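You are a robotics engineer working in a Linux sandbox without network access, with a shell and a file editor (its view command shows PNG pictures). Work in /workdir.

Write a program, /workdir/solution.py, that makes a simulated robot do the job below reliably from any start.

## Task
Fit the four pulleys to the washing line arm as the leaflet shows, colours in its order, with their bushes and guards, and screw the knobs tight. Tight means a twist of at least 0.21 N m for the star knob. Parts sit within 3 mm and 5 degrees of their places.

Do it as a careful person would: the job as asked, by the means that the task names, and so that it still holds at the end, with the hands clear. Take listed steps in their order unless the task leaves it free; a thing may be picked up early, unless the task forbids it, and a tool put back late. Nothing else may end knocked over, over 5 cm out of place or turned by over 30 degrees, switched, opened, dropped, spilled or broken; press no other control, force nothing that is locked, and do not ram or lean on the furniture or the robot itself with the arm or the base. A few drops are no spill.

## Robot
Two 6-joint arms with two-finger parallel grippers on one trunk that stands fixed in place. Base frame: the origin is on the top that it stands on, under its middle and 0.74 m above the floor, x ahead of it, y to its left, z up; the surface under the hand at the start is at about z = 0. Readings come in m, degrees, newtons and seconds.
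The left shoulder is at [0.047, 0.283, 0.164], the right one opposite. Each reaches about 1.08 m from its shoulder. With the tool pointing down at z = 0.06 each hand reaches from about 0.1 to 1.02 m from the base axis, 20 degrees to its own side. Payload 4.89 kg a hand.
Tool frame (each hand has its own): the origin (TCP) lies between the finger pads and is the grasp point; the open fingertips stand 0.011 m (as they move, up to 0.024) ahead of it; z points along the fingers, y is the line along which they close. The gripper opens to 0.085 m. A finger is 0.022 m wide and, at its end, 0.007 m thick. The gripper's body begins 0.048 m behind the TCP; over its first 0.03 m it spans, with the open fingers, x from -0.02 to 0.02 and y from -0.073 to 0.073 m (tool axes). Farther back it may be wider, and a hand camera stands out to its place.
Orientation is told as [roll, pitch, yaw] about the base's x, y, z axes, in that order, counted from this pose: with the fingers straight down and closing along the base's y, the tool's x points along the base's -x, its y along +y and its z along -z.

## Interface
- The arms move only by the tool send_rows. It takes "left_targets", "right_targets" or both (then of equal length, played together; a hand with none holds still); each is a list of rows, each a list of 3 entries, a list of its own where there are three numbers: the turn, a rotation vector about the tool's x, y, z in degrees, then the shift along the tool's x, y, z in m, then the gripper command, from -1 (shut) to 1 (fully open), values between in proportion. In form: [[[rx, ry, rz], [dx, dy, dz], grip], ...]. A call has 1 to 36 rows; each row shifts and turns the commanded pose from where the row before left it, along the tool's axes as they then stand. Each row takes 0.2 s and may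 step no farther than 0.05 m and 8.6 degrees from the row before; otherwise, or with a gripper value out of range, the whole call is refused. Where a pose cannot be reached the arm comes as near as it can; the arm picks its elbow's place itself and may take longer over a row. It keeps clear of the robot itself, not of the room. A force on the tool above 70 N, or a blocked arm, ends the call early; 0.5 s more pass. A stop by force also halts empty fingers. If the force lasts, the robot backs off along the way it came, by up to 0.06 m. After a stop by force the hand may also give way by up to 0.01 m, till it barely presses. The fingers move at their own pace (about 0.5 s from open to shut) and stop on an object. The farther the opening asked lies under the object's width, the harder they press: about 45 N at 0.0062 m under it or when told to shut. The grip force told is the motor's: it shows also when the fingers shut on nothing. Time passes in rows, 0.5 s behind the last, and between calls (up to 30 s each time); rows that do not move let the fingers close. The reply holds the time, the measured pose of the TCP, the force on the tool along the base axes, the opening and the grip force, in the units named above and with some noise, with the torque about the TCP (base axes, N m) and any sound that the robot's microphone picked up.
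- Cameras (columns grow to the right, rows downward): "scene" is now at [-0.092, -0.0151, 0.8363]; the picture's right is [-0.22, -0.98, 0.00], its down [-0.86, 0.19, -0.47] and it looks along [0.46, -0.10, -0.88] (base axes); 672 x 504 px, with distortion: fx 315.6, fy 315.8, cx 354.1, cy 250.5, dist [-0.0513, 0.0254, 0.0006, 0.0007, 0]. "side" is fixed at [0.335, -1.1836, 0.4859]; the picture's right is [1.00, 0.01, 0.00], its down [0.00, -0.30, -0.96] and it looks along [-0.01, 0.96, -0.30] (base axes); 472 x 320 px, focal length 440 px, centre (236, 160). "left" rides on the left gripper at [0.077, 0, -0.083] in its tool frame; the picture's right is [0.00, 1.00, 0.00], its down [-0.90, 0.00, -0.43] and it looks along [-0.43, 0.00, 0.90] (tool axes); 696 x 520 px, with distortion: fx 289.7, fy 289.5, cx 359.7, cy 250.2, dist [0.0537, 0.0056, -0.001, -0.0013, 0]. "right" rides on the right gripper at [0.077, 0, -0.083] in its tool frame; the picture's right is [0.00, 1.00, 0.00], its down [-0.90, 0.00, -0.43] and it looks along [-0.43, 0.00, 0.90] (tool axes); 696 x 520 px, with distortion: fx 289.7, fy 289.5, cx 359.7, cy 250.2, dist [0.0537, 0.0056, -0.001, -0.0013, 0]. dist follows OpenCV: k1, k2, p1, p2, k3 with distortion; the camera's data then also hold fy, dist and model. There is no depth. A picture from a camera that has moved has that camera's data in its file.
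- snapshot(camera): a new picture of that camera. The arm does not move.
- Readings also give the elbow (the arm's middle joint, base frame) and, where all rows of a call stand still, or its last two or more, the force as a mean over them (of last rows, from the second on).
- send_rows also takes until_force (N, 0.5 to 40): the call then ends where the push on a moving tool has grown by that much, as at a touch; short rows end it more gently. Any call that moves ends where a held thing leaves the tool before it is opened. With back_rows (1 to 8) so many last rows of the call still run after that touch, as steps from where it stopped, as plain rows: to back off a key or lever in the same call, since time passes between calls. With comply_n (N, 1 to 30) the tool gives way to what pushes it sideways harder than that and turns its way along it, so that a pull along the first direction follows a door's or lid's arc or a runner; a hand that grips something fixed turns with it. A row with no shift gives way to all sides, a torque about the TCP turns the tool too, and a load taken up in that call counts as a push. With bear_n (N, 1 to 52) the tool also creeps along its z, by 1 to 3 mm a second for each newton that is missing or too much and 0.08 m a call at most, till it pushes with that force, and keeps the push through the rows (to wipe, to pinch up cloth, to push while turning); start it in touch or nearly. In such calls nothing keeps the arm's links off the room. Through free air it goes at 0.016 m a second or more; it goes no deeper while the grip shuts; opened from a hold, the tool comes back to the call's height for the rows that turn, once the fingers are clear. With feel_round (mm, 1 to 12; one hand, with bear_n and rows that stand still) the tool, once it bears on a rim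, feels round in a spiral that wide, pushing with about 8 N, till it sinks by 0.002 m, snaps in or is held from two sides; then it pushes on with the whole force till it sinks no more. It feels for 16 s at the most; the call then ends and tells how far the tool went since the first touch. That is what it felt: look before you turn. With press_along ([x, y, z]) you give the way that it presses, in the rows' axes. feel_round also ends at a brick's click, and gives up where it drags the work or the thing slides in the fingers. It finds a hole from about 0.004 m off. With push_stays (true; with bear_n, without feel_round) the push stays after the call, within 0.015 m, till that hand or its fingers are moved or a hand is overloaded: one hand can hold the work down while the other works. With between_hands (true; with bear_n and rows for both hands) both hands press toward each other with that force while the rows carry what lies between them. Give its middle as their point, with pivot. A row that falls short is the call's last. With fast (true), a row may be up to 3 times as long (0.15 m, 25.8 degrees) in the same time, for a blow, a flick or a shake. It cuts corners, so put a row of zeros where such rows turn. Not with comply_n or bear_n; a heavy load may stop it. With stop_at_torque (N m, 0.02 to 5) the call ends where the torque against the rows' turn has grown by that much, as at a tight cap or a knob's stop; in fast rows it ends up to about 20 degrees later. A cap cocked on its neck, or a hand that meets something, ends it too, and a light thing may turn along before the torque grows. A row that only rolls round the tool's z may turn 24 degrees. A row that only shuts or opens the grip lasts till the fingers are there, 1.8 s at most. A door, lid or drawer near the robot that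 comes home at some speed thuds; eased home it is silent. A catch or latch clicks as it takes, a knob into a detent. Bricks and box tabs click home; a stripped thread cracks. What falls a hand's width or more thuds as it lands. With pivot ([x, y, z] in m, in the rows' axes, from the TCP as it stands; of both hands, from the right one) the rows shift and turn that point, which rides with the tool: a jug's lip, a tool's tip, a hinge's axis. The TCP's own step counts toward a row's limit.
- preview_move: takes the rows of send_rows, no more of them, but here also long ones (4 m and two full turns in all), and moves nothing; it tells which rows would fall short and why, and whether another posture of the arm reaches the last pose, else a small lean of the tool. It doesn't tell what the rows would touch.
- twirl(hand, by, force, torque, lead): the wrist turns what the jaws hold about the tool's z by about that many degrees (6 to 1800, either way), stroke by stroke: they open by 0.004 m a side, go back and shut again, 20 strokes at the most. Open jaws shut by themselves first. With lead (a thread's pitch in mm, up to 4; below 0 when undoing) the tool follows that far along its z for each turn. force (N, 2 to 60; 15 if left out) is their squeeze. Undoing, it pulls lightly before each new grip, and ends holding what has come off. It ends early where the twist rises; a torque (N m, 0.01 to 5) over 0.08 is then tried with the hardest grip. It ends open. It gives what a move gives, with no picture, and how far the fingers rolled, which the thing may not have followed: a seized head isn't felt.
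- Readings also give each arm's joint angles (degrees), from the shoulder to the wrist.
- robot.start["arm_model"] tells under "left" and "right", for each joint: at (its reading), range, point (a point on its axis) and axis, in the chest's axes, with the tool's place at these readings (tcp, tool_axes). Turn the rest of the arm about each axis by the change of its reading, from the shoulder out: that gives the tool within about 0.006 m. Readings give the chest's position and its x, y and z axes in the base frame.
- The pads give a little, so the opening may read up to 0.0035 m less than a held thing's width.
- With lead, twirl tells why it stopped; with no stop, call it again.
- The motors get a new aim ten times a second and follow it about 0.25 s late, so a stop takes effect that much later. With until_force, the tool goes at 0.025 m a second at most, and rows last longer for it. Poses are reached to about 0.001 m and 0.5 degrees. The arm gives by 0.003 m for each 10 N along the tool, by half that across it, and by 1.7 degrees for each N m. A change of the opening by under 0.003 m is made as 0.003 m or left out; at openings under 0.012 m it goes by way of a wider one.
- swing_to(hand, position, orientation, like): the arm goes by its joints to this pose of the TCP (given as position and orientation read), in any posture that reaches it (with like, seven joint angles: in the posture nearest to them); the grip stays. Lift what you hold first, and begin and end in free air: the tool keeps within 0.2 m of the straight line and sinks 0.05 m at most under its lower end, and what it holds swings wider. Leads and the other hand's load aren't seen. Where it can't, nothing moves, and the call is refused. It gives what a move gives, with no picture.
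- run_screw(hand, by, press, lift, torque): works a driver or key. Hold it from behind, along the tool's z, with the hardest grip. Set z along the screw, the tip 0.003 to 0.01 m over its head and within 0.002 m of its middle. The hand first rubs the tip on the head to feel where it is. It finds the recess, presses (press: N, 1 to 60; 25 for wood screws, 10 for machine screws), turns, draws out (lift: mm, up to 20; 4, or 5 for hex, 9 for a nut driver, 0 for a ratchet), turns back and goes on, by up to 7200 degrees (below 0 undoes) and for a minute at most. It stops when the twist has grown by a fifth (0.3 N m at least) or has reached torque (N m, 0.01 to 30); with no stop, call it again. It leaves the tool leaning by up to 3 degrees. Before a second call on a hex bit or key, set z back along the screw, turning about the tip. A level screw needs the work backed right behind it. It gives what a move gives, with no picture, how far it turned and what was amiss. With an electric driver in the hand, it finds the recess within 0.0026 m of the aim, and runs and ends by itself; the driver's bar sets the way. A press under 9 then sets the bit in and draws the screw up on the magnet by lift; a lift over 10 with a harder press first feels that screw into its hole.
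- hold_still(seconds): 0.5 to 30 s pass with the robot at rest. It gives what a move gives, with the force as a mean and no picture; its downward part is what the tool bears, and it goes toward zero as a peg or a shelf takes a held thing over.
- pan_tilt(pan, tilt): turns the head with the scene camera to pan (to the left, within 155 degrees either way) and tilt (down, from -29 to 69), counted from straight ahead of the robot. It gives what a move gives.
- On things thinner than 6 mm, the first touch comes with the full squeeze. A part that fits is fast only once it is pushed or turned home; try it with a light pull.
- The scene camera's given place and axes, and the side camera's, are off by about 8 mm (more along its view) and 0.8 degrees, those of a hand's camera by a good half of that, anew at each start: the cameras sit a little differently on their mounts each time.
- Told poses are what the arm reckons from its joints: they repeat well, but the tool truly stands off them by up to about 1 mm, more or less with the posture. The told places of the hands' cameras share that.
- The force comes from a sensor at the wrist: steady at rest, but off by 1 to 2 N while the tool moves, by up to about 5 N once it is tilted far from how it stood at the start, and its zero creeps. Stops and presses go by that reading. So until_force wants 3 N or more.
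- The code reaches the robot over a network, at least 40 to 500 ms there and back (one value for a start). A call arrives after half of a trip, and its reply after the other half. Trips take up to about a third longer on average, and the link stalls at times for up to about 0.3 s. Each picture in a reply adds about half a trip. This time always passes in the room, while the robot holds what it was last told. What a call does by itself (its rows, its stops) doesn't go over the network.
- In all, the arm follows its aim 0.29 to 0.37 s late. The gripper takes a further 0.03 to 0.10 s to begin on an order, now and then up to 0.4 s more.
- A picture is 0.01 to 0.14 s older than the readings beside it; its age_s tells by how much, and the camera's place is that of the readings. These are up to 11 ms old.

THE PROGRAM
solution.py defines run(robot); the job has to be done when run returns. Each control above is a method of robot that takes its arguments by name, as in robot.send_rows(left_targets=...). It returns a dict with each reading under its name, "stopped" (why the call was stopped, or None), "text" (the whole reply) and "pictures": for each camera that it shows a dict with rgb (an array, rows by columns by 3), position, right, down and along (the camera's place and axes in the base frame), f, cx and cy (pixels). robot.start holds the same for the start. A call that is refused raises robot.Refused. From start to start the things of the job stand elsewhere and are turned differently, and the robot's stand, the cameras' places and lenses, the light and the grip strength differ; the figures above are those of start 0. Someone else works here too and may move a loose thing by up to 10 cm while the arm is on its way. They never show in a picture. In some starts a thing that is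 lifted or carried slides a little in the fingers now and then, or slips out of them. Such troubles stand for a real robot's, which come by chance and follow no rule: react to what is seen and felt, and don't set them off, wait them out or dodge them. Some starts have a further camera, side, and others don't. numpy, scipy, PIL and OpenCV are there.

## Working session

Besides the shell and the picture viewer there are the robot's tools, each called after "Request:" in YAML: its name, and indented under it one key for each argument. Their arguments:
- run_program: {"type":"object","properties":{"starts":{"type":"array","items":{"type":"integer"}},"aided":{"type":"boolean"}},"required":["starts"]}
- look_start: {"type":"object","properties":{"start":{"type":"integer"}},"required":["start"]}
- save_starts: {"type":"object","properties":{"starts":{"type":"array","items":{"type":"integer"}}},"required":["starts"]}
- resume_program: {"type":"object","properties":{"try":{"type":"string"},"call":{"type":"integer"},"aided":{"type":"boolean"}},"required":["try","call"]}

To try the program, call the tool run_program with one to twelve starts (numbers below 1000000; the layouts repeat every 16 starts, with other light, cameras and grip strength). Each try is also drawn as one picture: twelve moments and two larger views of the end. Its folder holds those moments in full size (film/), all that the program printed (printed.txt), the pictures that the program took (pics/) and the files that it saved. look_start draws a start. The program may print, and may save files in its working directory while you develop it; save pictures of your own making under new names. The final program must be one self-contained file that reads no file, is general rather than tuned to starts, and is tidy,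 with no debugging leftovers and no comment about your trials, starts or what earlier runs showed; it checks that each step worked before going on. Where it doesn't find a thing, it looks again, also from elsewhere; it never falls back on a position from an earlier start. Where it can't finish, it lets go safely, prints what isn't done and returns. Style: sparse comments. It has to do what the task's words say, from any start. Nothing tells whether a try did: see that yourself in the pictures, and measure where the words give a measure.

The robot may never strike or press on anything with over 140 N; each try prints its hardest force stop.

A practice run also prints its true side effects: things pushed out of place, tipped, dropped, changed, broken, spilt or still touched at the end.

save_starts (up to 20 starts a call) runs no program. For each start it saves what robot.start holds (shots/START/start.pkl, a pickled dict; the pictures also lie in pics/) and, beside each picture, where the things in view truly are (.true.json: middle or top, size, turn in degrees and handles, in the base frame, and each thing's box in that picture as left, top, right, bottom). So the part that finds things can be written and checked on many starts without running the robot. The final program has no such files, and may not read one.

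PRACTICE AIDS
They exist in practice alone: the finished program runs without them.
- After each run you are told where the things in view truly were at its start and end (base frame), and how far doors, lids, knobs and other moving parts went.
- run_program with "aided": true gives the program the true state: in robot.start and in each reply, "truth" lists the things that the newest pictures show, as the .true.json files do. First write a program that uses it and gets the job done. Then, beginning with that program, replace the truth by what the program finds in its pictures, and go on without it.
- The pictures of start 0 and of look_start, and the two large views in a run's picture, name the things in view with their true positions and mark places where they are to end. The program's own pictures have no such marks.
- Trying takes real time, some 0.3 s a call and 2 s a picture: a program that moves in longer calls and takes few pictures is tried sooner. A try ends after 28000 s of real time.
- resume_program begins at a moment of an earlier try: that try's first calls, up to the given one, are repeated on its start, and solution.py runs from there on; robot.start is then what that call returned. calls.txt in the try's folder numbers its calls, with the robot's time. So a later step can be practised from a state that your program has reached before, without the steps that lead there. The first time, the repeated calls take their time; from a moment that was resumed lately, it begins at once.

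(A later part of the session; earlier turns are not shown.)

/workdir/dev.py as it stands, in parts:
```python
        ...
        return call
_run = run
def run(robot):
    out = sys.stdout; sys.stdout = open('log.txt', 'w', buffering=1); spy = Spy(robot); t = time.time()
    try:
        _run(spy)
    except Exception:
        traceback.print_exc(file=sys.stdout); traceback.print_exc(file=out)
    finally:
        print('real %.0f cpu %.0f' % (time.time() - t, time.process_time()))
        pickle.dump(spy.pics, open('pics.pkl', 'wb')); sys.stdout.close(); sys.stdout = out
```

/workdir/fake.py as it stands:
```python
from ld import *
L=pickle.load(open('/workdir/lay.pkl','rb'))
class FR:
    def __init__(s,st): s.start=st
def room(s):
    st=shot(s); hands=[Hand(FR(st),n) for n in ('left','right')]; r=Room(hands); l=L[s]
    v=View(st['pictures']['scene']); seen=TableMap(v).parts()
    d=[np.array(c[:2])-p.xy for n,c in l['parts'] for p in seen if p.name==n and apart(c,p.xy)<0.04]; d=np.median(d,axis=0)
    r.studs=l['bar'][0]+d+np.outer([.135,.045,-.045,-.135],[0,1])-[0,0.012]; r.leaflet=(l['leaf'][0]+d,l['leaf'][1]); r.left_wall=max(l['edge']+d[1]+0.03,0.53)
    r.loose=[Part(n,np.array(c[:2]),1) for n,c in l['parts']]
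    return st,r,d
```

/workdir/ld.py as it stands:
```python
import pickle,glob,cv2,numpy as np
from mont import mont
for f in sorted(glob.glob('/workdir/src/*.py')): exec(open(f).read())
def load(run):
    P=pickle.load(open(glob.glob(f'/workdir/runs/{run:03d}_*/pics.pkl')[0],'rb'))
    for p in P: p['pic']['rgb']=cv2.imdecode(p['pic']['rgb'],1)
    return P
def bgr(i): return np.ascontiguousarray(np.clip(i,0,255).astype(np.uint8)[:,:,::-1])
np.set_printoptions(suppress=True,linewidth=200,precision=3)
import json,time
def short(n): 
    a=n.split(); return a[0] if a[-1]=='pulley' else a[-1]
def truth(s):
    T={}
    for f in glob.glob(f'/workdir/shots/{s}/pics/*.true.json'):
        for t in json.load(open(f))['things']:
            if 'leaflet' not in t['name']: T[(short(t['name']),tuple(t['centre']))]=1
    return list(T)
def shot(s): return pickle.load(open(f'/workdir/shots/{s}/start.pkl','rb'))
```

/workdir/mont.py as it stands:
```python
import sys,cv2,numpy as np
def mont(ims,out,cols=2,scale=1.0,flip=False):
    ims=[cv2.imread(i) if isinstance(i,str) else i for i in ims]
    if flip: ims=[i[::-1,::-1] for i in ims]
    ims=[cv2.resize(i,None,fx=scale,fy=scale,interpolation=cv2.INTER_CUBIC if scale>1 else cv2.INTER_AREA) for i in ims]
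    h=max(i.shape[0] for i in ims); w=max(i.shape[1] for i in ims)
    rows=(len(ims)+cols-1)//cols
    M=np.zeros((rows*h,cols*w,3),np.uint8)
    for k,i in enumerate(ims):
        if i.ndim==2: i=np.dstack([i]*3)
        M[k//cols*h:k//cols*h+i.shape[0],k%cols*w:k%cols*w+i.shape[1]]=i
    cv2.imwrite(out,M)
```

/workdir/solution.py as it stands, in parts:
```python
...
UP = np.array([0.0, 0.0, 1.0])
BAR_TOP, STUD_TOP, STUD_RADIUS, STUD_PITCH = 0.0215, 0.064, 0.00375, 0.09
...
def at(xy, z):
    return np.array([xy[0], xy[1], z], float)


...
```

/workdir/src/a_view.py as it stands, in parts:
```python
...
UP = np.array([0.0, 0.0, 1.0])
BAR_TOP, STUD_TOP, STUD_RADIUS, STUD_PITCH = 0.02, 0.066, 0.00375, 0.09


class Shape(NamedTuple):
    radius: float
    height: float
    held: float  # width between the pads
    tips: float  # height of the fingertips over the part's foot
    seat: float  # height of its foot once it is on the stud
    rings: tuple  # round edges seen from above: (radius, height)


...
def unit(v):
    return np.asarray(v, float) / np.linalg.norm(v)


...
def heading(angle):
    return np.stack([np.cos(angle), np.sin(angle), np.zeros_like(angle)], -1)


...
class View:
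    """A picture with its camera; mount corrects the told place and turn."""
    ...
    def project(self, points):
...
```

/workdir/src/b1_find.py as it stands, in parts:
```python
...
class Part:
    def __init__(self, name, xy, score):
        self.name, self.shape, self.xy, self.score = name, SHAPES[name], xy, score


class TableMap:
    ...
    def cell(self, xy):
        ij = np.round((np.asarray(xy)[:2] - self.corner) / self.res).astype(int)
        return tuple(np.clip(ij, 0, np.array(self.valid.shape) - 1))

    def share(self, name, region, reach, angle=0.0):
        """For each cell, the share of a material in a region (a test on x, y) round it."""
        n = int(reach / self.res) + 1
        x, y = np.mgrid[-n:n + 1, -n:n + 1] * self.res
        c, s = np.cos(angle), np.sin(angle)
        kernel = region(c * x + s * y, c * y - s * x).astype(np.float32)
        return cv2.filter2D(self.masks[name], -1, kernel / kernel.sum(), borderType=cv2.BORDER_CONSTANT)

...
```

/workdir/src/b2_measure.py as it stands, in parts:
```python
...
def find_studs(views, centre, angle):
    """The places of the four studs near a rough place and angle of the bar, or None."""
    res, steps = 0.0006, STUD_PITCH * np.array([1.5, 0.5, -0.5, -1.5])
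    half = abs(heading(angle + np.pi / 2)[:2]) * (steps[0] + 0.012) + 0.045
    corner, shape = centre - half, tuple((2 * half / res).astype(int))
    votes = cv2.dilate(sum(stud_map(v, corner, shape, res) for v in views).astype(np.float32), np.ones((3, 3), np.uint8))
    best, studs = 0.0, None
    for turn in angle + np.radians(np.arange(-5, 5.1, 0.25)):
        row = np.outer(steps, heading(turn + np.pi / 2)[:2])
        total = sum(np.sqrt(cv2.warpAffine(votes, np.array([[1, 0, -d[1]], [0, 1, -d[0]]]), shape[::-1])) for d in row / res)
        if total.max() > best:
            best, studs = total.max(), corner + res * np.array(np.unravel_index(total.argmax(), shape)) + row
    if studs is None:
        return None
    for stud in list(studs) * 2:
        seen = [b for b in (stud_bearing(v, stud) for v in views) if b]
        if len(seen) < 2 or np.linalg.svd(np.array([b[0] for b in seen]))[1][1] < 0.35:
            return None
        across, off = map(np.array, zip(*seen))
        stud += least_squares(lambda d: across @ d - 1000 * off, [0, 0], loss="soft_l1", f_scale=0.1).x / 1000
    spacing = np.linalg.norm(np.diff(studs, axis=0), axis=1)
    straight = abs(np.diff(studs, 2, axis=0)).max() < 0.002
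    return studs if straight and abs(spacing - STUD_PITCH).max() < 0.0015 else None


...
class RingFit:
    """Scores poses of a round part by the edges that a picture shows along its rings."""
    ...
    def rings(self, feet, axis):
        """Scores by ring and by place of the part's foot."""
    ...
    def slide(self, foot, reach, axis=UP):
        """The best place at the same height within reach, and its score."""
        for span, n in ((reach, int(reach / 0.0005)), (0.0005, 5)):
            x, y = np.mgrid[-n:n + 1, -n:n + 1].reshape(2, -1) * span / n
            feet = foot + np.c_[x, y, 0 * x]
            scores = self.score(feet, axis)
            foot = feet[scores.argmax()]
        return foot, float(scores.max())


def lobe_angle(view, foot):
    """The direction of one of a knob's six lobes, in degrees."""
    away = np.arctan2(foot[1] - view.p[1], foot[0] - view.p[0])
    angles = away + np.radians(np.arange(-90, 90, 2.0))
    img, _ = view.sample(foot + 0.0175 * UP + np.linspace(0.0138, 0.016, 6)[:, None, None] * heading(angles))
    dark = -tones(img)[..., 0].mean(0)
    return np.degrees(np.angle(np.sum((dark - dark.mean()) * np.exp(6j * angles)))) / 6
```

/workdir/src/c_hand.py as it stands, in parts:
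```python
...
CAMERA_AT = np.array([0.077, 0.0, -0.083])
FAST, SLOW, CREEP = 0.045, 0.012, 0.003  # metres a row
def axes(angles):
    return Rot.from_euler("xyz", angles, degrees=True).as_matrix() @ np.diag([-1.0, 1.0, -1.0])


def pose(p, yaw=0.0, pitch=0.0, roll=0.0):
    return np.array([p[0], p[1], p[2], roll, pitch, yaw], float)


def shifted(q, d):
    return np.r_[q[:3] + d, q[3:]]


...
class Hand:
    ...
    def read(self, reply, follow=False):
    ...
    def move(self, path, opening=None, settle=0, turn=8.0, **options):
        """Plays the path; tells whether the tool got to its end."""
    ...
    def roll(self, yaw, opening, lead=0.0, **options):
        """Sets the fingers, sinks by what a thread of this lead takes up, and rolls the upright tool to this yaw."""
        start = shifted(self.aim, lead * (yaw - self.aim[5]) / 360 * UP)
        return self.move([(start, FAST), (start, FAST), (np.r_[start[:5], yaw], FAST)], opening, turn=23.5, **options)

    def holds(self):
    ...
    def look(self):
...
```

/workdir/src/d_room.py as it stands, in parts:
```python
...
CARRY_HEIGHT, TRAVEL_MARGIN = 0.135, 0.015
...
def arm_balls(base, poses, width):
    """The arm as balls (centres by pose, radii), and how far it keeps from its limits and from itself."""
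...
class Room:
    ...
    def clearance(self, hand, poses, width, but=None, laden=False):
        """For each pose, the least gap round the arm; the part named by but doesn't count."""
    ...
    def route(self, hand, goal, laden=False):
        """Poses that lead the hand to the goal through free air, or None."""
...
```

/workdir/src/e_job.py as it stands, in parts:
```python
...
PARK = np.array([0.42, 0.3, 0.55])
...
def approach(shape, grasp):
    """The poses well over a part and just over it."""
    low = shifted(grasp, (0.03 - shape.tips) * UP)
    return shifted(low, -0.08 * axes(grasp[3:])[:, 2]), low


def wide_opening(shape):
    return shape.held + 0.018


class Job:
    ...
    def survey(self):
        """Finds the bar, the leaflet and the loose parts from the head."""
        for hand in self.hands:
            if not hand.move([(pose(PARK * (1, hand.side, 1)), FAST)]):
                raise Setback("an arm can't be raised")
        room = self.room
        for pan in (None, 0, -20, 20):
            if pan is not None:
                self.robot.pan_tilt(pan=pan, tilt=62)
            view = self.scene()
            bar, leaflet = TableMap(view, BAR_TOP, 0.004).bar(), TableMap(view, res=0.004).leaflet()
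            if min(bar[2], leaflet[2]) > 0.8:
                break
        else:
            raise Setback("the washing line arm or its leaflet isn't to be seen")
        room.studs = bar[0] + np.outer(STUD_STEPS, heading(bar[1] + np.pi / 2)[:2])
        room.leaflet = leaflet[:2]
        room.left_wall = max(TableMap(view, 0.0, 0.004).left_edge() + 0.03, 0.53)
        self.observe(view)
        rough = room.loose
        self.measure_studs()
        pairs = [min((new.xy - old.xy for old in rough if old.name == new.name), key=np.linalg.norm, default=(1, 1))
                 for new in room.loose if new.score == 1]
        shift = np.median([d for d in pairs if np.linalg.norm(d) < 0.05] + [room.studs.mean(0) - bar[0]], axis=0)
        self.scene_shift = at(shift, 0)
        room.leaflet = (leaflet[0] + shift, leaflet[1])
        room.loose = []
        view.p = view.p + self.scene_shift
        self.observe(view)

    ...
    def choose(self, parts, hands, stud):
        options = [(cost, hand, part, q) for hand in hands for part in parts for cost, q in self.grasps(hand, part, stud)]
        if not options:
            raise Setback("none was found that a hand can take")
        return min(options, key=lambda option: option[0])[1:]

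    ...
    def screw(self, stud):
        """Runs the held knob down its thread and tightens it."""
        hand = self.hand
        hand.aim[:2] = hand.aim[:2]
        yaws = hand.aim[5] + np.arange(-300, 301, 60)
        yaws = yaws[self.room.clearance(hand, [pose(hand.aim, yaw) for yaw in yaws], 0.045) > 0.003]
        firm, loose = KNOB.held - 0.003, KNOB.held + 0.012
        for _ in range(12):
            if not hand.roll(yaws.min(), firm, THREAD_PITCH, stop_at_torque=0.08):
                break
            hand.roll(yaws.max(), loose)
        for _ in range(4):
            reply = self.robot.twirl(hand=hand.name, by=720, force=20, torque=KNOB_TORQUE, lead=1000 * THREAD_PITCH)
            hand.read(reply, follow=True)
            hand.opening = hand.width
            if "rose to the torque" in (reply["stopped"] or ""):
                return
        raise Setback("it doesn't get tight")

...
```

```bash
cd /workdir && python - <<'E'
from ld import *
for run in (4,):
    P=load(run); D=[];A=[]
    for p in P:
        h=p['cam']
        if h not in('left','right'): continue
        l=p['last']; R=axes(l[h+'_orientation']); v=View(p['pic'])
        D.append(v.told_p-l[h+'_position']-R@CAMERA_AT); A.append(Rot.from_matrix(R.T@v.told_R).as_euler('xyz',degrees=True))
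    print(np.round(np.median(D,0)*1000,2),np.round(np.std(D,0)*1000,2),np.round(np.ptp(D,axis=0)*1000,2),np.median(A,0),np.std(A,0))
    print({k:v for k,v in P[0]['pic'].items() if k!='rgb'})
for s in range(0,8):
    st=shot(s); print([np.round(1000*(View(st['pictures'][h]).told_p-st[h+'_position']-axes(st[h+'_orientation'])@CAMERA_AT),1) for h in('left','right')])
E
```

```text
[0.08 0.93 0.4 ] [0.22 0.18 0.16] [0.8  0.65 0.7 ] [-25.453   0.051  90.044] [0.04  0.044 0.028]
{'position': array([ 0.363, -0.002,  0.184]), 'right': array([-0.   ,  1.   ,  0.001]), 'down': array([ 0.903, -0.   ,  0.43 ]), 'along': array([ 0.43 ,  0.001, -0.903]), 'f': 289.7, 'cx': 359.7, 'cy': 250.2, 'fy': 289.5, 'dist': array([ 0.054,  0.006, -0.001, -0.001,  0.   ]), 'model': 'radial', 'age_s': 0.047}
[array([ 0.2, -0.1,  0.9]), array([-0.1,  0.6,  0.4])]
[array([ 0.5, -0.1,  0.7]), array([-0.2, -0.8,  0.4])]
[array([ 0.2, -0.2,  0.6]), array([ 0.3, -1.1,  0.4])]
[array([-0.1, -0.1,  0.5]), array([-0.6,  0.2,  0.2])]
[array([-0.4,  0.1,  0.5]), array([-0.4,  0.4,  0.3])]
[array([ 0.2, -0.3,  0.7]), array([-0.4, -1. ,  0.5])]
[array([0.3, 0.1, 0.6]), array([ 0. , -0.9,  0.5])]
[array([0.1, 0.2, 0.8]), array([0.5, 0.4, 0.5])]
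```

```bash
cd /workdir && cat > ed.py <<'E'
def sub(name,*pairs):
    import glob
    p=glob.glob(f'/workdir/src/{name}*.py')[0]; s=open(p).read()
    for a,b in zip(pairs[::2],pairs[1::2]):
        assert s.count(a)==1,(s.count(a),a)
        s=s.replace(a,b)
    open(p,'w').write(s)
E
python - <<'E'
from ed import sub
sub('a_','''

class Shape''','''
STUD_STEPS = STUD_PITCH * np.array([1.5, 0.5, -0.5, -1.5])


class Shape''')
sub('a_','0.00375, 0.09\n\nSTUD','0.00375, 0.09\nSTUD')
sub('b1','''name, SHAPES[name], xy, score
''','''name, SHAPES[name], xy, score
        self.lobe = None
''','''    def share(self''','''    def bare(self, xy):
        i, j = self.cell(xy)
        return self.masks["wood"][max(i - 4, 0):i + 5, max(j - 4, 0):j + 5].mean() > 0.7

    def share(self''')
sub('b2','''    res, steps = 0.0006, STUD_PITCH * np.array([1.5, 0.5, -0.5, -1.5])
''','''    res = 0.0006
''','(steps[0] + 0.012)','(STUD_STEPS[0] + 0.012)','np.outer(steps, heading','np.outer(STUD_STEPS, heading',
'''        return foot, float(scores.max())
''','''        return foot, float(scores.max())

    def rise(self, xy, lowest, highest):
        """The best place on a stud between two heights, and its score."""
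        across = np.cross(UP, unit(at(xy, 0) - at(self.view.p, 0)))
        feet = np.array([at(xy, z) + d * across for z in np.arange(lowest, highest, 0.0003) for d in np.linspace(-0.0015, 0.0015, 11)])
        scores = self.score(feet)
        return feet[scores.argmax()], float(scores.max())

    def swing(self, foot, R):
        """Foot, swing (degrees) and score of a part between fingers with axes R, held as it was taken or not."""
        def axis(angle):
            return R @ (np.sin(np.radians(angle)), 0, -np.cos(np.radians(angle)))

        steady, score = self.slide(foot, 0.0015, axis(0))
        best = (steady, 0.0, score + 0.06)
        x, z = np.mgrid[-0.008:0.0081:0.0005, -0.003:0.012:0.001].reshape(2, -1)
        middles = steady + self.shape.height * 0.7 * axis(0) + np.c_[x, 0 * x, z] @ R.T
        for angle in range(-24, 25, 3):
            feet = middles - self.shape.height * 0.7 * axis(angle)
            scores = self.score(feet, axis(angle))
            if scores.max() > best[2]:
                best = (feet[scores.argmax()], float(angle), float(scores.max()))
        return best
''')
sub('c_','''        """Sets the fingers, sinks by what a thread of this lead takes up, and rolls the upright tool to this yaw."""
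        start = shifted(self.aim, lead * (yaw - self.aim[5]) / 360 * UP)
        return self.move([(start, FAST), (start, FAST), (np.r_[start[:5], yaw], FAST)], opening, turn=23.5, **options)
''','''        """Sets the fingers, then rolls the upright tool to this yaw along a thread of this lead."""
        end = shifted(np.r_[self.aim[:5], yaw], lead * (yaw - self.aim[5]) / 360 * UP)
        return self.move([(self.aim, FAST), (end, FAST)], opening, turn=23.5, **options)
''')
sub('e_','''        hand.aim[:2] = hand.aim[:2]
''','')
E
cat > plan0.py <<'E'
from fake import *
import sys
for s in map(int,sys.argv[1:]):
    st,r,d=room(s); j=Job(FR(st)); j.room=r; j.hands=r.hands[::-1]; j.hand=j.hands[0]
    for h in r.hands: h.now=pose(PARK*(1,h.side,1)); h.aim=h.now.copy()
    j.hand.now=pose(at(r.studs[1],CARRY_HEIGHT)); out=[]; t=time.time()
    for p in list(r.loose):
        j.hand.now=pose(PARK*(1,-1,1))
        try: h,_,q=j.choose([p],j.hands,1)
        except Setback: out.append(f'NONE {p.name} {p.xy}'); continue
        hi,lo=approach(p.shape,q); g=r.clearance(h,[q,lo,hi],wide_opening(p.shape),p).min()
        h.aim=hi; h.width=h.opening=0.04; way=r.route(h,pose(at(r.studs[1],CARRY_HEIGHT)),True)
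        if q[4] or g<0.012 or way is None or len(way)>1 or h.name=='left': out.append(f'{p.name}({p.xy[0]:.2f},{p.xy[1]:.2f}) {h.name[0]} y{q[5]:.0f} p{q[4]:.0f} g{g*1000:.0f} w{way and len(way)}')
    print(s,'%.0fs'%(time.time()-t),'; '.join(out))
E
python plan0.py $(seq 0 15)
```

```text
0 6s NONE bush [0.431 0.262]; NONE green [0.268 0.24 ]; NONE guard [ 0.302 -0.312]; NONE bush [ 0.44  -0.004]; NONE red [0.346 0.384]; NONE guard [ 0.113 -0.151]; NONE bush [0.529 0.002]; NONE blue [0.581 0.186]; NONE guard [ 0.416 -0.292]; NONE bush [0.421 0.046]; NONE yellow [0.16  0.033]; NONE guard [ 0.173 -0.333]; NONE knob [ 0.394 -0.207]; NONE knob [0.235 0.061]; NONE knob [ 0.435 -0.102]; NONE knob [ 0.218 -0.058]
1 6s NONE bush [ 0.394 -0.004]; NONE green [0.27  0.199]; NONE guard [ 0.408 -0.254]; NONE bush [ 0.422 -0.116]; NONE red [0.36  0.213]; NONE guard [ 0.308 -0.392]; NONE bush [ 0.359 -0.11 ]; NONE blue [0.515 0.218]; NONE guard [ 0.157 -0.493]; NONE bush [0.454 0.052]; NONE yellow [0.171 0.261]; NONE guard [ 0.415 -0.451]; NONE knob [ 0.124 -0.092]; NONE knob [ 0.225 -0.154]; NONE knob [ 0.507 -0.046]; NONE knob [ 0.507 -0.174]
2 6s NONE bush [0.308 0.175]; NONE green [0.084 0.149]; NONE guard [ 0.22  -0.263]; NONE bush [ 0.407 -0.062]; NONE red [0.145 0.025]; NONE guard [ 0.448 -0.293]; NONE bush [0.39  0.174]; NONE blue [0.274 0.487]; NONE guard [ 0.322 -0.248]; NONE bush [ 0.071 -0.067]; NONE yellow [0.423 0.25 ]; NONE guard [ 0.403 -0.413]; NONE knob [ 0.155 -0.055]; NONE knob [ 0.411 -0.209]; NONE knob [ 0.107 -0.128]; NONE knob [ 0.323 -0.172]
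3 5s NONE bush [0.406 0.358]; NONE green [0.211 0.01 ]; NONE guard [ 0.188 -0.091]; NONE bush [0.23 0.22]; NONE red [ 0.379 -0.065]; NONE guard [ 0.325 -0.439]; NONE bush [0.297 0.273]; NONE blue [0.386 0.161]; NONE guard [ 0.198 -0.209]; NONE bush [0.312 0.321]; NONE guard [ 0.551 -0.303]; NONE knob [ 0.315 -0.27 ]; NONE knob [ 0.469 -0.015]; NONE knob [ 0.158 -0.364]; NONE knob [ 0.404 -0.22 ]
4 6s NONE bush [0.216 0.095]; NONE green [0.463 0.24 ]; NONE guard [ 0.283 -0.485]; NONE bush [0.359 0.075]; NONE red [0.12 0.17]; NONE guard [ 0.454 -0.261]; NONE bush [ 0.432 -0.012]; NONE blue [ 0.201 -0.026]; NONE guard [ 0.19  -0.144]; NONE bush [0.471 0.044]; NONE yellow [0.539 0.124]; NONE guard [ 0.164 -0.258]; NONE knob [0.324 0.15 ]; NONE knob [ 0.378 -0.266]; NONE knob [ 0.537 -0.427]; NONE knob [ 0.423 -0.094]
5 6s NONE bush [ 0.397 -0.042]; NONE green [0.478 0.113]; NONE guard [ 0.155 -0.322]; NONE bush [ 0.469 -0.095]; NONE red [0.137 0.286]; NONE guard [ 0.459 -0.561]; NONE bush [ 0.149 -0.013]; NONE blue [0.47  0.264]; NONE guard [ 0.307 -0.475]; NONE bush [0.392 0.162]; NONE yellow [0.191 0.096]; NONE guard [ 0.409 -0.276]; NONE knob [ 0.232 -0.112]; NONE knob [ 0.116 -0.158]; NONE knob [ 0.173 -0.077]; NONE knob [ 0.241 -0.601]
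6 6s NONE bush [0.251 0.238]; NONE green [0.28  0.318]; NONE guard [ 0.284 -0.433]; NONE bush [0.22  0.023]; NONE red [0.535 0.257]; NONE guard [ 0.332 -0.32 ]; NONE bush [0.427 0.051]; NONE blue [0.564 0.162]; NONE guard [ 0.461 -0.309]; NONE bush [ 0.453 -0.164]; NONE yellow [0.368 0.329]; NONE guard [ 0.149 -0.318]; NONE knob [0.367 0.009]; NONE knob [ 0.429 -0.031]; NONE knob [ 0.504 -0.075]; NONE knob [ 0.209 -0.084]
7 6s NONE bush [0.091 0.301]; NONE green [0.378 0.24 ]; NONE guard [ 0.189 -0.315]; NONE bush [0.302 0.25 ]; NONE red [0.446 0.323]; NONE guard [ 0.365 -0.292]; NONE bush [ 0.37  -0.026]; NONE blue [0.167 0.086]; NONE guard [ 0.394 -0.123]; NONE bush [0.474 0.009]; NONE yellow [0.3   0.414]; NONE guard [ 0.341 -0.49 ]; NONE knob [0.435 0.142]; NONE knob [ 0.166 -0.152]; NONE knob [0.242 0.157]; NONE knob [ 0.416 -0.015]
8 6s NONE bush [0.405 0.359]; NONE green [0.106 0.263]; NONE guard [ 0.184 -0.14 ]; NONE bush [0.421 0.183]; NONE red [0.227 0.449]; NONE guard [ 0.216 -0.3  ]; NONE bush [ 0.379 -0.039]; NONE blue [0.224 0.311]; NONE guard [0.4   0.101]; NONE bush [0.222 0.01 ]; NONE yellow [0.432 0.26 ]; NONE guard [ 0.494 -0.174]; NONE knob [0.203 0.103]; NONE knob [0.183 0.194]; NONE knob [0.143 0.035]; NONE knob [ 0.576 -0.272]
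9 5s NONE bush [ 0.374 -0.016]; NONE green [ 0.171 -0.151]; NONE guard [ 0.128 -0.539]; NONE bush [ 0.209 -0.252]; NONE red [0.231 0.25 ]; NONE guard [ 0.175 -0.36 ]; NONE bush [0.484 0.146]; NONE blue [ 0.399 -0.105]; NONE guard [ 0.46 -0.42]; NONE bush [ 0.44  -0.323]; NONE yellow [0.221 0.094]; NONE guard [ 0.237 -0.497]; NONE knob [ 0.499 -0.261]; NONE knob [ 0.289 -0.378]; NONE knob [0.42  0.043]; NONE knob [ 0.417 -0.216]
10 5s NONE bush [0.428 0.194]; NONE green [0.257 0.277]; NONE guard [ 0.293 -0.273]; NONE bush [0.383 0.077]; NONE red [ 0.466 -0.066]; NONE guard [ 0.334 -0.446]; NONE bush [ 0.49  -0.179]; NONE blue [0.105 0.007]; NONE guard [ 0.187 -0.075]; NONE bush [ 0.389 -0.136]; NONE yellow [0.437 0.335]; NONE guard [ 0.458 -0.36 ]; NONE knob [0.247 0.1  ]; NONE knob [ 0.101 -0.109]; NONE knob [ 0.374 -0.329]; NONE knob [ 0.371 -0.081]
11 5s NONE bush [ 0.423 -0.164]; NONE green [0.106 0.136]; NONE guard [ 0.45  -0.236]; NONE bush [0.352 0.265]; NONE red [0.24  0.193]; NONE guard [ 0.136 -0.275]; NONE bush [ 0.222 -0.097]; NONE blue [0.445 0.019]; NONE guard [ 0.248 -0.622]; NONE bush [0.128 0.066]; NONE yellow [ 0.203 -0.025]; NONE guard [ 0.368 -0.521]; NONE knob [ 0.203 -0.176]; NONE knob [ 0.466 -0.063]; NONE knob [ 0.376 -0.236]; NONE knob [ 0.503 -0.322]
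12 5s NONE bush [0.385 0.133]; NONE green [0.339 0.502]; NONE guard [ 0.359 -0.233]; NONE bush [0.443 0.419]; NONE red [0.204 0.304]; NONE guard [ 0.098 -0.276]; NONE bush [0.487 0.108]; NONE blue [0.432 0.302]; NONE guard [ 0.107 -0.104]; NONE bush [0.434 0.126]; NONE yellow [0.32  0.398]; NONE guard [0.157 0.042]; NONE knob [ 0.464 -0.17 ]; NONE knob [ 0.26  -0.272]; NONE knob [0.203 0.141]; NONE knob [ 0.254 -0.035]
13 5s NONE bush [ 0.406 -0.075]; NONE green [ 0.18  -0.099]; NONE guard [ 0.264 -0.359]; NONE bush [ 0.062 -0.067]; NONE red [0.356 0.229]; NONE guard [ 0.3   -0.475]; NONE bush [0.375 0.289]; NONE blue [0.417 0.087]; NONE guard [ 0.443 -0.356]; NONE bush [ 0.232 -0.186]; NONE yellow [0.592 0.159]; NONE guard [ 0.408 -0.522]; NONE knob [ 0.393 -0.215]; NONE knob [ 0.045 -0.256]; NONE knob [ 0.423 -0.131]; NONE knob [ 0.223 -0.278]
14 5s NONE bush [0.431 0.097]; NONE green [0.164 0.026]; NONE guard [ 0.391 -0.215]; NONE bush [ 0.402 -0.073]; NONE red [0.376 0.287]; NONE guard [ 0.174 -0.237]; NONE bush [0.44  0.241]; NONE blue [0.323 0.451]; NONE guard [ 0.405 -0.004]; NONE bush [0.496 0.014]; NONE yellow [0.088 0.157]; NONE guard [ 0.178 -0.339]; NONE knob [ 0.499 -0.041]; NONE knob [ 0.243 -0.061]; NONE knob [0.235 0.095]; NONE knob [ 0.365 -0.384]
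15 6s NONE bush [0.353 0.381]; NONE green [0.159 0.087]; NONE guard [ 0.318 -0.38 ]; NONE bush [0.295 0.003]; NONE red [0.247 0.322]; NONE guard [ 0.111 -0.157]; NONE bush [0.421 0.112]; NONE blue [0.132 0.261]; NONE guard [ 0.206 -0.453]; NONE bush [ 0.476 -0.206]; NONE yellow [0.402 0.295]; NONE guard [ 0.374 -0.249]; NONE knob [0.137 0.008]; NONE knob [0.321 0.121]; NONE knob [ 0.185 -0.273]; NONE knob [ 0.358 -0.112]
```

```bash
cd /workdir && python - <<'E'
from ed import sub
sub('d_','np.linspace(base, elbow, 7) + inward','np.linspace(elbow, base, 7) + inward',
'''        centres, radii, slack = arm_balls(hand.base, poses, width)
''','''        centres, radii, slack = arm_balls(hand.base, poses, width)
        centres, radii = centres[:, :-2], radii[:-2]  # the shoulder sits on its base
''')
E
python plan0.py $(seq 0 15) | cut -c1-520
```

```text
0 2s guard(0.30,-0.31) r y-45 p0 g11 w1; bush(0.53,0.00) r y0 p0 g5 w1; guard(0.17,-0.33) r y45 p35 g17 w1
1 3s guard(0.31,-0.39) l y-45 p0 g22 w1; guard(0.16,-0.49) r y-15 p35 g12 w1; yellow(0.17,0.26) r y-15 p45 g26 w3
2 2s green(0.08,0.15) r y120 p-15 g16 w1; guard(0.22,-0.26) l y-120 p0 g21 w1; blue(0.27,0.49) r y60 p-15 g20 w3; bush(0.07,-0.07) r y-90 p15 g16 w1
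3 2s guard(0.33,-0.44) r y-75 p0 g12 w1; guard(0.20,-0.21) l y-105 p0 g22 w1; knob(0.16,-0.36) r y45 p45 g20 w1
4 2s guard(0.28,-0.48) r y45 p15 g15 w1; bush(0.36,0.07) r y-30 p15 g10 w1; red(0.12,0.17) r y75 p-15 g15 w1; guard(0.16,-0.26) r y30 p25 g14 w1
5 3s guard(0.15,-0.32) r y60 p35 g17 w1; red(0.14,0.29) l y-15 p45 g15 w3; guard(0.31,-0.47) r y45 p15 g35 w1; knob(0.24,-0.60) r y30 p15 g23 w1
6 2s guard(0.28,-0.43) r y45 p15 g20 w1; guard(0.15,-0.32) r y60 p35 g14 w1
7 2s bush(0.09,0.30) l y-75 p45 g20 w1; guard(0.19,-0.32) r y60 p25 g24 w1; yellow(0.30,0.41) r y-45 p15 g42 w1; knob(0.24,0.16) r y30 p0 g10 w1
8 2s green(0.11,0.26) l y-90 p25 g17 w1; red(0.23,0.45) r y-30 p15 g14 w1; guard(0.22,-0.30) l y-135 p0 g17 w1
9 3s guard(0.13,-0.54) r y-30 p35 g30 w3; bush(0.21,-0.25) l y-120 p0 g15 w1; guard(0.17,-0.36) r y45 p35 g14 w1; guard(0.24,-0.50) r y30 p25 g16 w1; knob(0.29,-0.38) l y45 p0 g15 w1
10 1s blue(0.10,0.01) r y0 p25 g17 w1
11 3s guard(0.14,-0.28) r y75 p25 g14 w1; guard(0.25,-0.62) r y-90 p0 g23 w3
12 2s green(0.34,0.50) l y-60 p0 g35 w1; bush(0.44,0.42) l y-45 p0 g35 w1; red(0.20,0.30) r y135 p-15 g11 w1; guard(0.10,-0.28) r y-105 p-25 g16 w1; knob(0.26,-0.27) l y-60 p0 g39 w1
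13 2s guard(0.26,-0.36) l y15 p0 g15 w1; bush(0.06,-0.07) r y105 p-15 g13 w1; guard(0.30,-0.47) r y45 p15 g33 w1; knob(0.04,-0.26) r y-60 p-25 g18 w1; knob(0.22,-0.28) l y-120 p0 g19 w1
14 2s guard(0.17,-0.24) r y30 p15 g14 w1; blue(0.32,0.45) r y45 p-15 g37 w1; yellow(0.09,0.16) r y120 p-15 g16 w1; guard(0.18,-0.34) r y45 p35 g20 w1; knob(0.50,-0.04) r y-30 p0 g11 w1
15 3s guard(0.32,-0.38) l y-75 p0 g30 w1; red(0.25,0.32) r y-45 p0 g18 w3; blue(0.13,0.26) l y60 p-35 g32 w1; guard(0.21,-0.45) r y30 p35 g29 w1; bush(0.48,-0.21) r y0 p0 g6 w1; knob(0.14,0.01) r y150 p0 g11 w1; knob(0.18,-0.27) r y30 p25 g17 w1
```

```bash
cd /workdir && python - <<'E'
s=open('dev.py').read()
s=s.replace("_run = run\n",'''def _fmt(v):
    if isinstance(v, Part): return '%s(%.1f,%.1f|%.2f)' % (v.name, v.xy[0] * 1000, v.xy[1] * 1000, v.score)
    if isinstance(v, Hand): return v.name
    if isinstance(v, Shape): return [k for k in SHAPES if SHAPES[k] is v][0]
    if isinstance(v, View): return 'view'
    if isinstance(v, np.ndarray):
        v = v.ravel().astype(float)
        if len(v) == 6: v = np.r_[v[:3] * 1000, v[3:]]
        elif len(v) == 9: return 'R'
        else: v = v * 1000
        return '[' + ' '.join('%.1f' % x for x in v) + ']'
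    if isinstance(v, (list, tuple)): return '(' + ', '.join(map(_fmt, v)) + ')'
    if isinstance(v, (float, np.floating)): return '%.4g' % v
    return str(v)
def _trace(cls, name, before=False):
    if not hasattr(cls, name): return
    f = getattr(cls, name)
    def g(self, *a, **k):
        if before: print('>', name, _fmt(a))
        r = f(self, *a, **k)
        if not before: print(' =', name, _fmt(r))
        if name == 'measure_studs': print(' = mount', _fmt(self.hand.mount * [1, 1, 1, 57.3, 57.3, 57.3]), _fmt(self.hand.studs))
        return r
    setattr(cls, name, g)
for _n in ('fit', 'put_down', 'slip_on', 'screw', 'measure_studs', 'stand_up', 'turn_over'): _trace(Job, _n, True)
for _n in ('choose', 'observe', 'take', 'in_hand'): _trace(Job, _n)
for _n in ('rise', 'swing'): _trace(RingFit, _n)
_run = run
''')
s=s.replace("""        _run(spy)
""","""        _run(spy)
        print('end %.0fs' % spy.last['t'], file=out)
""").replace("sys.stdout.close(); sys.stdout = out","sys.stdout.close(); sys.stdout = out\n        print(''.join(l[:150].rstrip() + '\\n' for l in open('log.txt') if l[0] not in ' >')[-900:])")
open('dev.py','w').write(s)
E
cat src/*.py dev.py > solution.py && python -c "import solution"
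```

```text
(no output)
```

Request:
run_program:
  starts: [0,9]
  aided: true

```text
start 0: the program ran to its end; ended at 1156 s after 487 calls; force stops 0; side effects: none; picture: runs/007_start0/film.png
truly, at the start (base frame, m): brass bush middle [0.431, 0.262, 0.011], turned -167.0 degrees; green pulley middle [0.268, 0.24, 0.009], turned 111.0 degrees; line guard middle [0.302, -0.312, 0.008], turned -36.0 degrees; brass bush middle [0.44, -0.004, 0.011], turned -180.0 degrees; red pulley middle [0.346, 0.384, 0.009], turned -63.0 degrees; line guard middle [0.113, -0.151, 0.008], turned -170.0 degrees; brass bush middle [0.529, 0.002, 0.011], turned 157.0 degrees; blue pulley middle [0.581, 0.186, 0.009], turned -157.0 degrees; line guard middle [0.416, -0.292, 0.008], turned -105.0 degrees; brass bush middle [0.421, 0.046, 0.011], turned 30.0 degrees; yellow pulley middle [0.16, 0.033, 0.009], turned 97.0 degrees; line guard middle [0.173, -0.333, 0.008], turned -98.0 degrees; star knob middle [0.394, -0.207, 0.01], turned -78.0 degrees; star knob middle [0.235, 0.061, 0.01], turned 119.0 degrees; star knob middle [0.435, -0.102, 0.01], turned 147.0 degrees; star knob middle [0.218, -0.058, 0.01], turned 99.0 degrees
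truly, at the end (base frame, m): brass bush middle [0.305, -0.17, 0.031], turned -108.0 degrees; green pulley middle [0.268, 0.24, 0.009], turned 111.0 degrees; line guard middle [0.302, -0.312, 0.008], turned -36.0 degrees; brass bush middle [0.305, 0.01, 0.031], turned -145.0 degrees; red pulley middle [0.346, 0.384, 0.009], turned -63.0 degrees; line guard middle [0.113, -0.151, 0.008], turned -170.0 degrees; brass bush middle [0.305, -0.08, 0.031], turned 148.0 degrees; blue pulley middle [0.581, 0.186, 0.009], turned -157.0 degrees; line guard middle [0.416, -0.292, 0.008], turned -105.0 degrees; brass bush middle [0.305, 0.1, 0.031], turned 42.0 degrees; yellow pulley middle [0.16, 0.033, 0.009], turned 97.0 degrees; line guard middle [0.173, -0.333, 0.008], turned -98.0 degrees; star knob middle [0.394, -0.207, 0.01], turned -78.0 degrees; star knob middle [0.235, 0.061, 0.01], turned 119.0 degrees; star knob middle [0.435, -0.102, 0.01], turned 147.0 degrees; star knob middle [0.218, -0.058, 0.01], turned 99.0 degrees
end 1156s
s stud
bush for stud 2: it isn't seen in its seat None
bush for stud 2: it doesn't go onto its stud
bush for stud 2: it doesn't go onto its stud
bush for stud 2: it doesn't go onto its stud
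bush for stud 2: it doesn't go onto its stud
bush for stud 2: it doesn't go onto its stud
bush for stud 3: it isn't seen in its seat None
bush for stud 3: it doesn't go onto its stud
bush for stud 3: it doesn't go onto its stud
bush for stud 3: it doesn't go onto its stud
bush for stud 3: it doesn't go onto its stud
bush for stud 3: it doesn't go onto its stud
bush for stud 4: it isn't seen in its seat None
bush for stud 4: none was found that a hand can take
bush for stud 4: none was found that a hand can take
bush for stud 4: none was found that a hand can take
bush for stud 4: none was found that a hand can take
bush for stud 4: none was found that a hand can take
[[], [], [], []]
real 1173 cpu 54

start 9: the program ran to its end; ended at 1206 s after 566 calls; force stops 0; side effects: none; picture: runs/007_start9/film.png
truly, at the start (base frame, m): brass bush middle [0.374, -0.016, 0.011], turned -37.0 degrees; green pulley middle [0.171, -0.151, 0.009], turned -22.0 degrees; line guard middle [0.128, -0.539, 0.008], turned 170.0 degrees; brass bush middle [0.209, -0.252, 0.011], turned -64.0 degrees; red pulley middle [0.231, 0.25, 0.009], turned 95.0 degrees; line guard middle [0.175, -0.36, 0.008], turned -1.0 degrees; brass bush middle [0.484, 0.146, 0.011], turned 41.0 degrees; blue pulley middle [0.399, -0.105, 0.009], turned -4.0 degrees; line guard middle [0.46, -0.42, 0.008], turned -109.0 degrees; brass bush middle [0.44, -0.323, 0.011], turned -87.0 degrees; yellow pulley middle [0.221, 0.094, 0.009], turned -6.0 degrees; line guard middle [0.237, -0.497, 0.008], turned -96.0 degrees; star knob middle [0.499, -0.261, 0.01], turned -95.0 degrees; star knob middle [0.289, -0.378, 0.01], turned 50.0 degrees; star knob middle [0.42, 0.043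, 0.01], turned -20.0 degrees; star knob middle [0.417, -0.216, 0.01], turned 164.0 degrees
truly, at the end (base frame, m): brass bush middle [0.305, -0.18, 0.031], turned -36.0 degrees; green pulley middle [0.171, -0.151, 0.009], turned -22.0 degrees; line guard middle [0.128, -0.539, 0.008], turned 170.0 degrees; brass bush middle [0.305, -0.27, 0.031], turned -71.0 degrees; red pulley middle [0.231, 0.25, 0.009], turned 95.0 degrees; line guard middle [0.175, -0.36, 0.008], turned -1.0 degrees; brass bush middle [0.305, -0.09, 0.031], turned 71.0 degrees; blue pulley middle [0.399, -0.104, 0.009], turned -4.0 degrees; line guard middle [0.46, -0.42, 0.008], turned -109.0 degrees; brass bush middle [0.305, 0.0, 0.031], turned -87.0 degrees; yellow pulley middle [0.306, -0.27, 0.032], turned 53.0 degrees; line guard middle [0.237, -0.497, 0.008], turned -96.0 degrees; star knob middle [0.499, -0.261, 0.01], turned -95.0 degrees; star knob middle [0.289, -0.378, 0.01], turned 50.0 degrees; star knob middle [0.42, 0.043, 0.01], turned -20.0 degrees; star knob middle [0.417, -0.216, 0.01], turned 164.0 degrees
end 1206s
 1: it doesn't go onto its stud
bush for stud 1: it doesn't go onto its stud
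bush for stud 2: it isn't seen in its seat None
bush for stud 2: it doesn't go onto its stud
bush for stud 2: it doesn't go onto its stud
bush for stud 2: it doesn't go onto its stud
bush for stud 2: it doesn't go onto its stud
bush for stud 2: it doesn't go onto its stud
bush for stud 3: it isn't seen in its seat None
bush for stud 3: it doesn't go onto its stud
bush for stud 3: it doesn't go onto its stud
bush for stud 3: it doesn't go onto its stud
bush for stud 3: it doesn't go onto its stud
yellow for stud 4: it isn't seen in its seat 0.025700000000000042
yellow for stud 4: the studs weren't found
yellow for stud 4: the studs weren't found
yellow for stud 4: the studs weren't found
yellow for stud 4: the studs weren't found
yellow for stud 4: the studs weren't found
[[], [], [], ['bush']]
real 1449 cpu 111
```

```bash
cd /workdir; cat > lg.sh <<'E'
#!/bin/bash
# lg.sh RUN_startS from to : compact log
sed -n "$2,$3p" /workdir/runs/$1/log.txt | sed -e "s/send_ //; s/'//g; s/, / /g; s/the commanded pose is now the measured one//; s/until_force: /uf/; s/stopped: //" | cut -c1-${4:-170}
E
chmod +x lg.sh; ./lg.sh 007_start0 1 62; grep -h "= rise\|= mount\|= swing" runs/007_start9/log.txt | head -20
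```

```text
  #1 2s r  [419.6 -300.3 549.9] [0.1 -0.1 0.1] F [-0.5 0.1 0.0] Mz -0.02 w85.1 0.0 
  #2 4s l  [420.1 299.9 550.2] [-0.1 -0.1 0.0] F [-0.1 0.2 -0.3] Mz 0.0 w85.1 0.1 
  #3 pic 0 scene
 = observe ()
> measure_studs ()
  #4 10s r  [288.2 2.4 220.2] [0.0 0.0 0.1] F [-0.2 -0.1 0.1] Mz -0.02 w85.1 0.1 
  #5 pic 1 right
  #6 14s r  [286.0 -117.3 130.3] [0.0 0.0 0.1] F [-0.6 0.5 -0.1] Mz 0.0 w85.1 0.0 
  #7 pic 2 right
  #8 18s r  [287.8 -47.6 140.4] [0.2 0.0 -80.0] F [-0.5 0.1 -0.1] Mz -0.02 w85.1 0.1 
  #9 pic 3 right
  #10 22s r  [288.5 2.1 125.0] [-0.2 0.0 0.0] F [-0.3 -0.1 0.2] Mz 0.0 w85.1 0.2 
  #11 pic 4 right
  #12 27s r  [289.4 52.4 140.0] [0.0 0.1 80.0] F [-0.8 -0.3 0.3] Mz -0.01 w85.1 0.1 
  #13 pic 5 right
  #14 31s r  [290.6 112.0 130.3] [-0.2 0.0 0.2] F [-0.1 -0.5 -0.3] Mz -0.01 w85.1 0.0 
  #15 pic 6 right
 = observe (guard(414.2,-292.3|1.00) knob(393.0,-207.3|1.00) bush(438.7,-4.6|1.00) bush(420.6,45.9|1.00) knob(217.5,-57.8|1.00) bush(528.7,1.1|1.00) guard(301.4,-311.5|1.
 = observe (guard(301.3,-311.4|1.00) knob(217.5,-57.7|1.00) knob(234.4,60.3|1.00) knob(434.1,-102.4|1.00))
 = observe (bush(420.6,46.1|1.00) bush(438.6,-4.4|1.00) knob(217.9,-57.3|1.00) yellow(160.4,33.4|1.00) guard(112.2,-150.8|1.00) knob(234.8,60.7|1.00))
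 = observe (knob(234.9,60.4|1.00) knob(217.8,-57.7|1.00) bush(439.4,-4.7|1.00) bush(421.2,45.8|1.00))
 = observe (yellow(160.3,33.2|1.00) knob(234.8,60.3|1.00) bush(438.7,-4.7|1.00) bush(420.7,45.5|1.00) bush(527.7,1.0|1.00) knob(218.0,-57.8|1.00))
 = observe (green(267.8,240.0|1.00) knob(217.5,-56.8|1.00) knob(234.4,61.0|1.00))
 = mount [0.8 -2.0 -1.8 -0.1 -0.6 0.1] [304.8 99.7 304.6 9.8 304.7 -79.7 304.4 -169.8]
 = observe ()
  #16 41s r  [586.0 -146.6 284.6] [0.0 -34.7 0.1] F [-0.5 -0.4 -1.0] Mz -0.02 w85.1 0.1 
  #17 pic 7 right
[green red blue yellow]
> fit (bush 0)
  #18 44s r  [419.6 -300.8 549.8] [0.3 -0.3 0.0] F [-0.2 -0.1 -0.3] Mz -0.02 w85.1 0.0 
  #19 pic 8 scene
 = observe ()
 = choose (right bush(434.0,-4.0|0.88) [434.0 -4.0 30.1 0.0 0.0 -30.0])
  #20 50s r  [434.0 -4.5 134.3] [0.0 0.3 -30.0] F [-0.5 0.1 0.3] Mz -0.02 w31.4 0.1 
  #21 pic 9 right
 = observe (bush(421.6,46.2|1.00) bush(440.0,-4.5|1.00) knob(393.5,-207.9|1.00))
 = choose (right bush(440.0,-4.5|1.00) [440.0 -4.5 30.1 0.0 0.0 -30.0])
  #22 53s r  [440.7 -4.9 53.3] [0.0 0.2 -30.0] F [-0.6 0.1 0.4] Mz -0.01 w31.4 0.2 
  #23 pic 10 right
bush for stud 1: it isnt under the hand
  #24 56s r  [440.4 -5.0 134.8] [0.0 0.2 -30.0] F [-0.5 0.0 -0.9] Mz 0.0 w31.4 0.1 
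> fit (bush 0)
 = choose (right bush(421.6,46.2|1.00) [421.6 46.2 30.1 0.0 0.0 -15.0])
  #25 58s r  [422.2 45.5 133.5] [-0.1 0.2 -15.4] F [-0.3 0.1 0.1] Mz 0.0 w31.4 0.1 
  #26 pic 11 right
 = observe (knob(434.1,-101.3|1.00) bush(421.0,46.5|1.00) bush(376.6,-78.0|1.00))
 = choose (right bush(421.0,46.5|1.00) [421.0 46.5 30.1 0.0 0.0 -15.0])
  #27 62s r  [421.6 46.4 53.4] [0.0 0.2 -14.9] F [-0.2 0.3 -0.1] Mz 0.0 w31.4 0.0 
  #28 pic 12 right
  #29 65s r {uf6} [420.6 46.5 28.8] [-0.1 0.2 -14.9] F [-0.4 0.5 0.1] Mz 0.02 w31.4 0.0 
  #30 66s r  [420.7 46.6 29.1] [-0.1 0.2 -14.9] F [-0.3 0.3 0.3] Mz 0.01 w13.4 44.5 
  #31 69s r  [421.8 46.3 133.2] [-0.1 0.2 -14.9] F [-0.7 0.2 -0.7] Mz -0.02 w13.4 44.5 
 = take [0.0 0.0 28.8]
  #32 71s r  [305.4 99.3 134.2] [-0.1 0.0 -0.3] F [0.0 0.3 -0.3] Mz 0.01 w13.4 44.5 
  #33 pic 13 right
 = swing ([305.0 99.0 105.4] 0 0.5855)
 = in_hand ([0.4 -0.2 28.8] 0)
> slip_on (bush 0 [0.4 -0.2 28.8])
  #34 74s r  [305.0 100.0 104.9] [-0.1 0.0 -0.4] F [-0.4 -0.1 -0.3] Mz -0.01 w13.4 44.8 
  #35 75s r  [305.3 100.3 98.8] [-0.1 0.0 -0.4] F [-0.6 0.4 -0.1] Mz 0.01 w13.4 45.0 
  #36 78s r {uf10} [304.6 99.9 81.2] [-0.1 0.3 -0.3] F [-0.9 -0.3 -0.4] Mz -0.01 w13.4 44.7 {row 10: touch}
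  #37 88s r {bear_n: 8 feel_round: 4} [304.1 99.3 49.2] [0.2 -0.1 0.0] F [-0.6 0.2 0.9] Mz -0.02 w13.4 44.6 {row 3: it sank and bears again or is held from two sides the 
 = mount [3.1 2.3 9.3 -0.5 0.1 0.3] [305.2 -0.4 305.2 -90.1 305.3 -180.1 305.4 -270.3]
 = swing ([305.3 0.4 105.2], 0, 0.5861)
 = rise ([305.2 -0.1 16.7], 0.4126)
 = swing ([305.9 0.3 104.5], 0, 0.5827)
 = swing ([305.1 -0.4 104.8], 0, 0.5846)
 = swing ([305.3 -0.8 104.9], 0, 0.5785)
 = swing ([305.0 -0.9 105.2], 0, 0.5952)
 = swing ([304.9 -0.7 105.1], 0, 0.5805)
 = swing ([304.0 -90.5 105.0], 0, 0.6133)
 = rise ([305.2 -90.4 19.1], 0.3803)
 = swing ([305.0 -90.7 104.7], 0, 0.6139)
 = swing ([304.1 -90.9 104.9], 0, 0.6118)
 = swing ([304.3 -89.9 104.7], 0, 0.6038)
 = swing ([304.4 -91.1 105.0], 0, 0.6153)
 = swing ([305.5 -90.2 105.2], 0, 0.6069)
 = swing ([304.5 -181.0 105.4], 0, 0.5999)
 = rise ([305.3 -180.4 19.4], 0.3343)
 = swing ([305.4 -179.4 104.3], 0, 0.5991)
 = swing ([304.8 -180.6 105.2], 0, 0.587)
 = swing ([305.2 -180.3 104.4], 0, 0.6004)
```

```bash
cd /workdir
cat >> ld.py <<'E'
def load(run,s='*'):
    P=pickle.load(open(glob.glob(f'/workdir/runs/{run:03d}_start{s}/pics.pkl')[0],'rb'))
    return P
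def mounts(run,s):
    import re
    M={}; last=None
    for l in open(f'/workdir/runs/{run:03d}_start{s}/log.txt'):
        if ' pic ' in l: last=l.split()[-1]
        if l.startswith(' = mount'): M[last]=np.array(re.findall(r'-?[\d.]+',l)[:6],float)/[1000,1000,1000,57.3,57.3,57.3]
    return M
class _H(Hand):
    def __init__(s): pass
def view(p,M={}):
    pic=dict(p['pic']); pic['rgb']=cv2.imdecode(pic['rgb'],1); c=p['cam']
    if c not in('left','right'): return View(pic)
    h=_H(); l=p['last']; h.name=c; h.now=np.r_[l[c+'_position'],l[c+'_orientation']]; h.width=l[c+'_grip_width']; h.mount=M.get(c,np.zeros(6))
    class R: snapshot=staticmethod(lambda camera:{'pictures':{camera:pic}})
    h.robot=R; v=h.look(); v.hand=h; return v
def crop(v,foot,shape=None,axis=UP,half=0.035,px=300):
    c=v.project(foot+0.01*axis); r=half*290/((foot-v.p)@v.R)[2]; k=px/(2*r)
    M=np.array([[k,0,px/2-k*c[0]],[0,k,px/2-k*c[1]]]); im=cv2.warpAffine(bgr(v.rgb),M,(px,px),flags=cv2.INTER_CUBIC)
    if shape:
        e1=unit(np.cross(axis,[.53,.85,.01])); t=heading(np.linspace(0,2*np.pi,20,endpoint=False)); C=t[:,:1]*e1+t[:,1:2]*np.cross(axis,e1)
        for ring in shape.rings:
            for q in v.project(foot+ring[1]*axis+ring[0]*C)@M[:,:2].T+M[:,2]: cv2.circle(im,tuple(np.round(q).astype(int)),1,(255,0,255),-1)
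    return im
E
python - <<'E'
from ld import *
ims=[]
P=load(7,0); M=mounts(7,0)
for i,foot in ((10,(.44,-.0045,0)),(12,(.421,.0465,0)),(13,(.305,.099,.1054)),(14,(.3048,.0997,.0198)),(11,(.3766,-.078,0))):
    v=view(P[i],M); f=RingFit(v,BUSH); ft,sc=f.slide(np.array(foot),0.002); print(i,ft*1000,f.rings(ft,UP).ravel()); ims.append(crop(v,ft,BUSH,half=0.025))
P=load(7,9); M=mounts(7,9)
import re
n=0;last=0
for l in open('runs/007_start9/log.txt'):
    if ' pic ' in l: last=int(l.split()[2])
    if '= rise' in l:
        a=np.array(re.findall(r'-?[\d.]+',l),float); sh=BUSH if n<4 else PULLEY; n+=1
        v=view(P[last],M); f=RingFit(v,sh); ft,sc=f.slide(at(a[:2]/1000,sh.seat),0.003); print(last,a,ft*1000,f.rings(ft,UP).ravel()); ims.append(crop(v,ft,sh,half=0.025 if n<5 else 0.035))
mont(ims,'v/a.png',5,1.0)
E
```

```text
10 [439.5  -6.4   0. ] [0.079 0.09  0.016]
12 [420.5  46.4   0. ] [0.88  0.631 0.395]
13 [305.   99.  105.4] [0.816 0.574 0.181]
14 [303.9  99.3  19.8] [0.242 0.121 0.618]
11 [376.5 -78.2   0. ] [0.893 0.584 0.626]
11 [305.2    -0.1    16.7     0.413] [303.4   0.   19.8] [0.305 0.287 0.65 ]
30 [305.2  -90.4   19.1    0.38] [304.6 -90.3  19.8] [0.209 0.257 0.688]
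49 [ 305.3   -180.4     19.4      0.334] [ 304.9 -180.2   19.8] [0.187 0.164 0.656]
67 [ 305.4   -270.3     20.       0.429] [ 305.3 -270.3   19.8] [0.276 0.34  0.676]
71 [ 305.4   -270.      25.7      0.556] [ 306.9 -270.1   22.2] [0.503 0.693]
```

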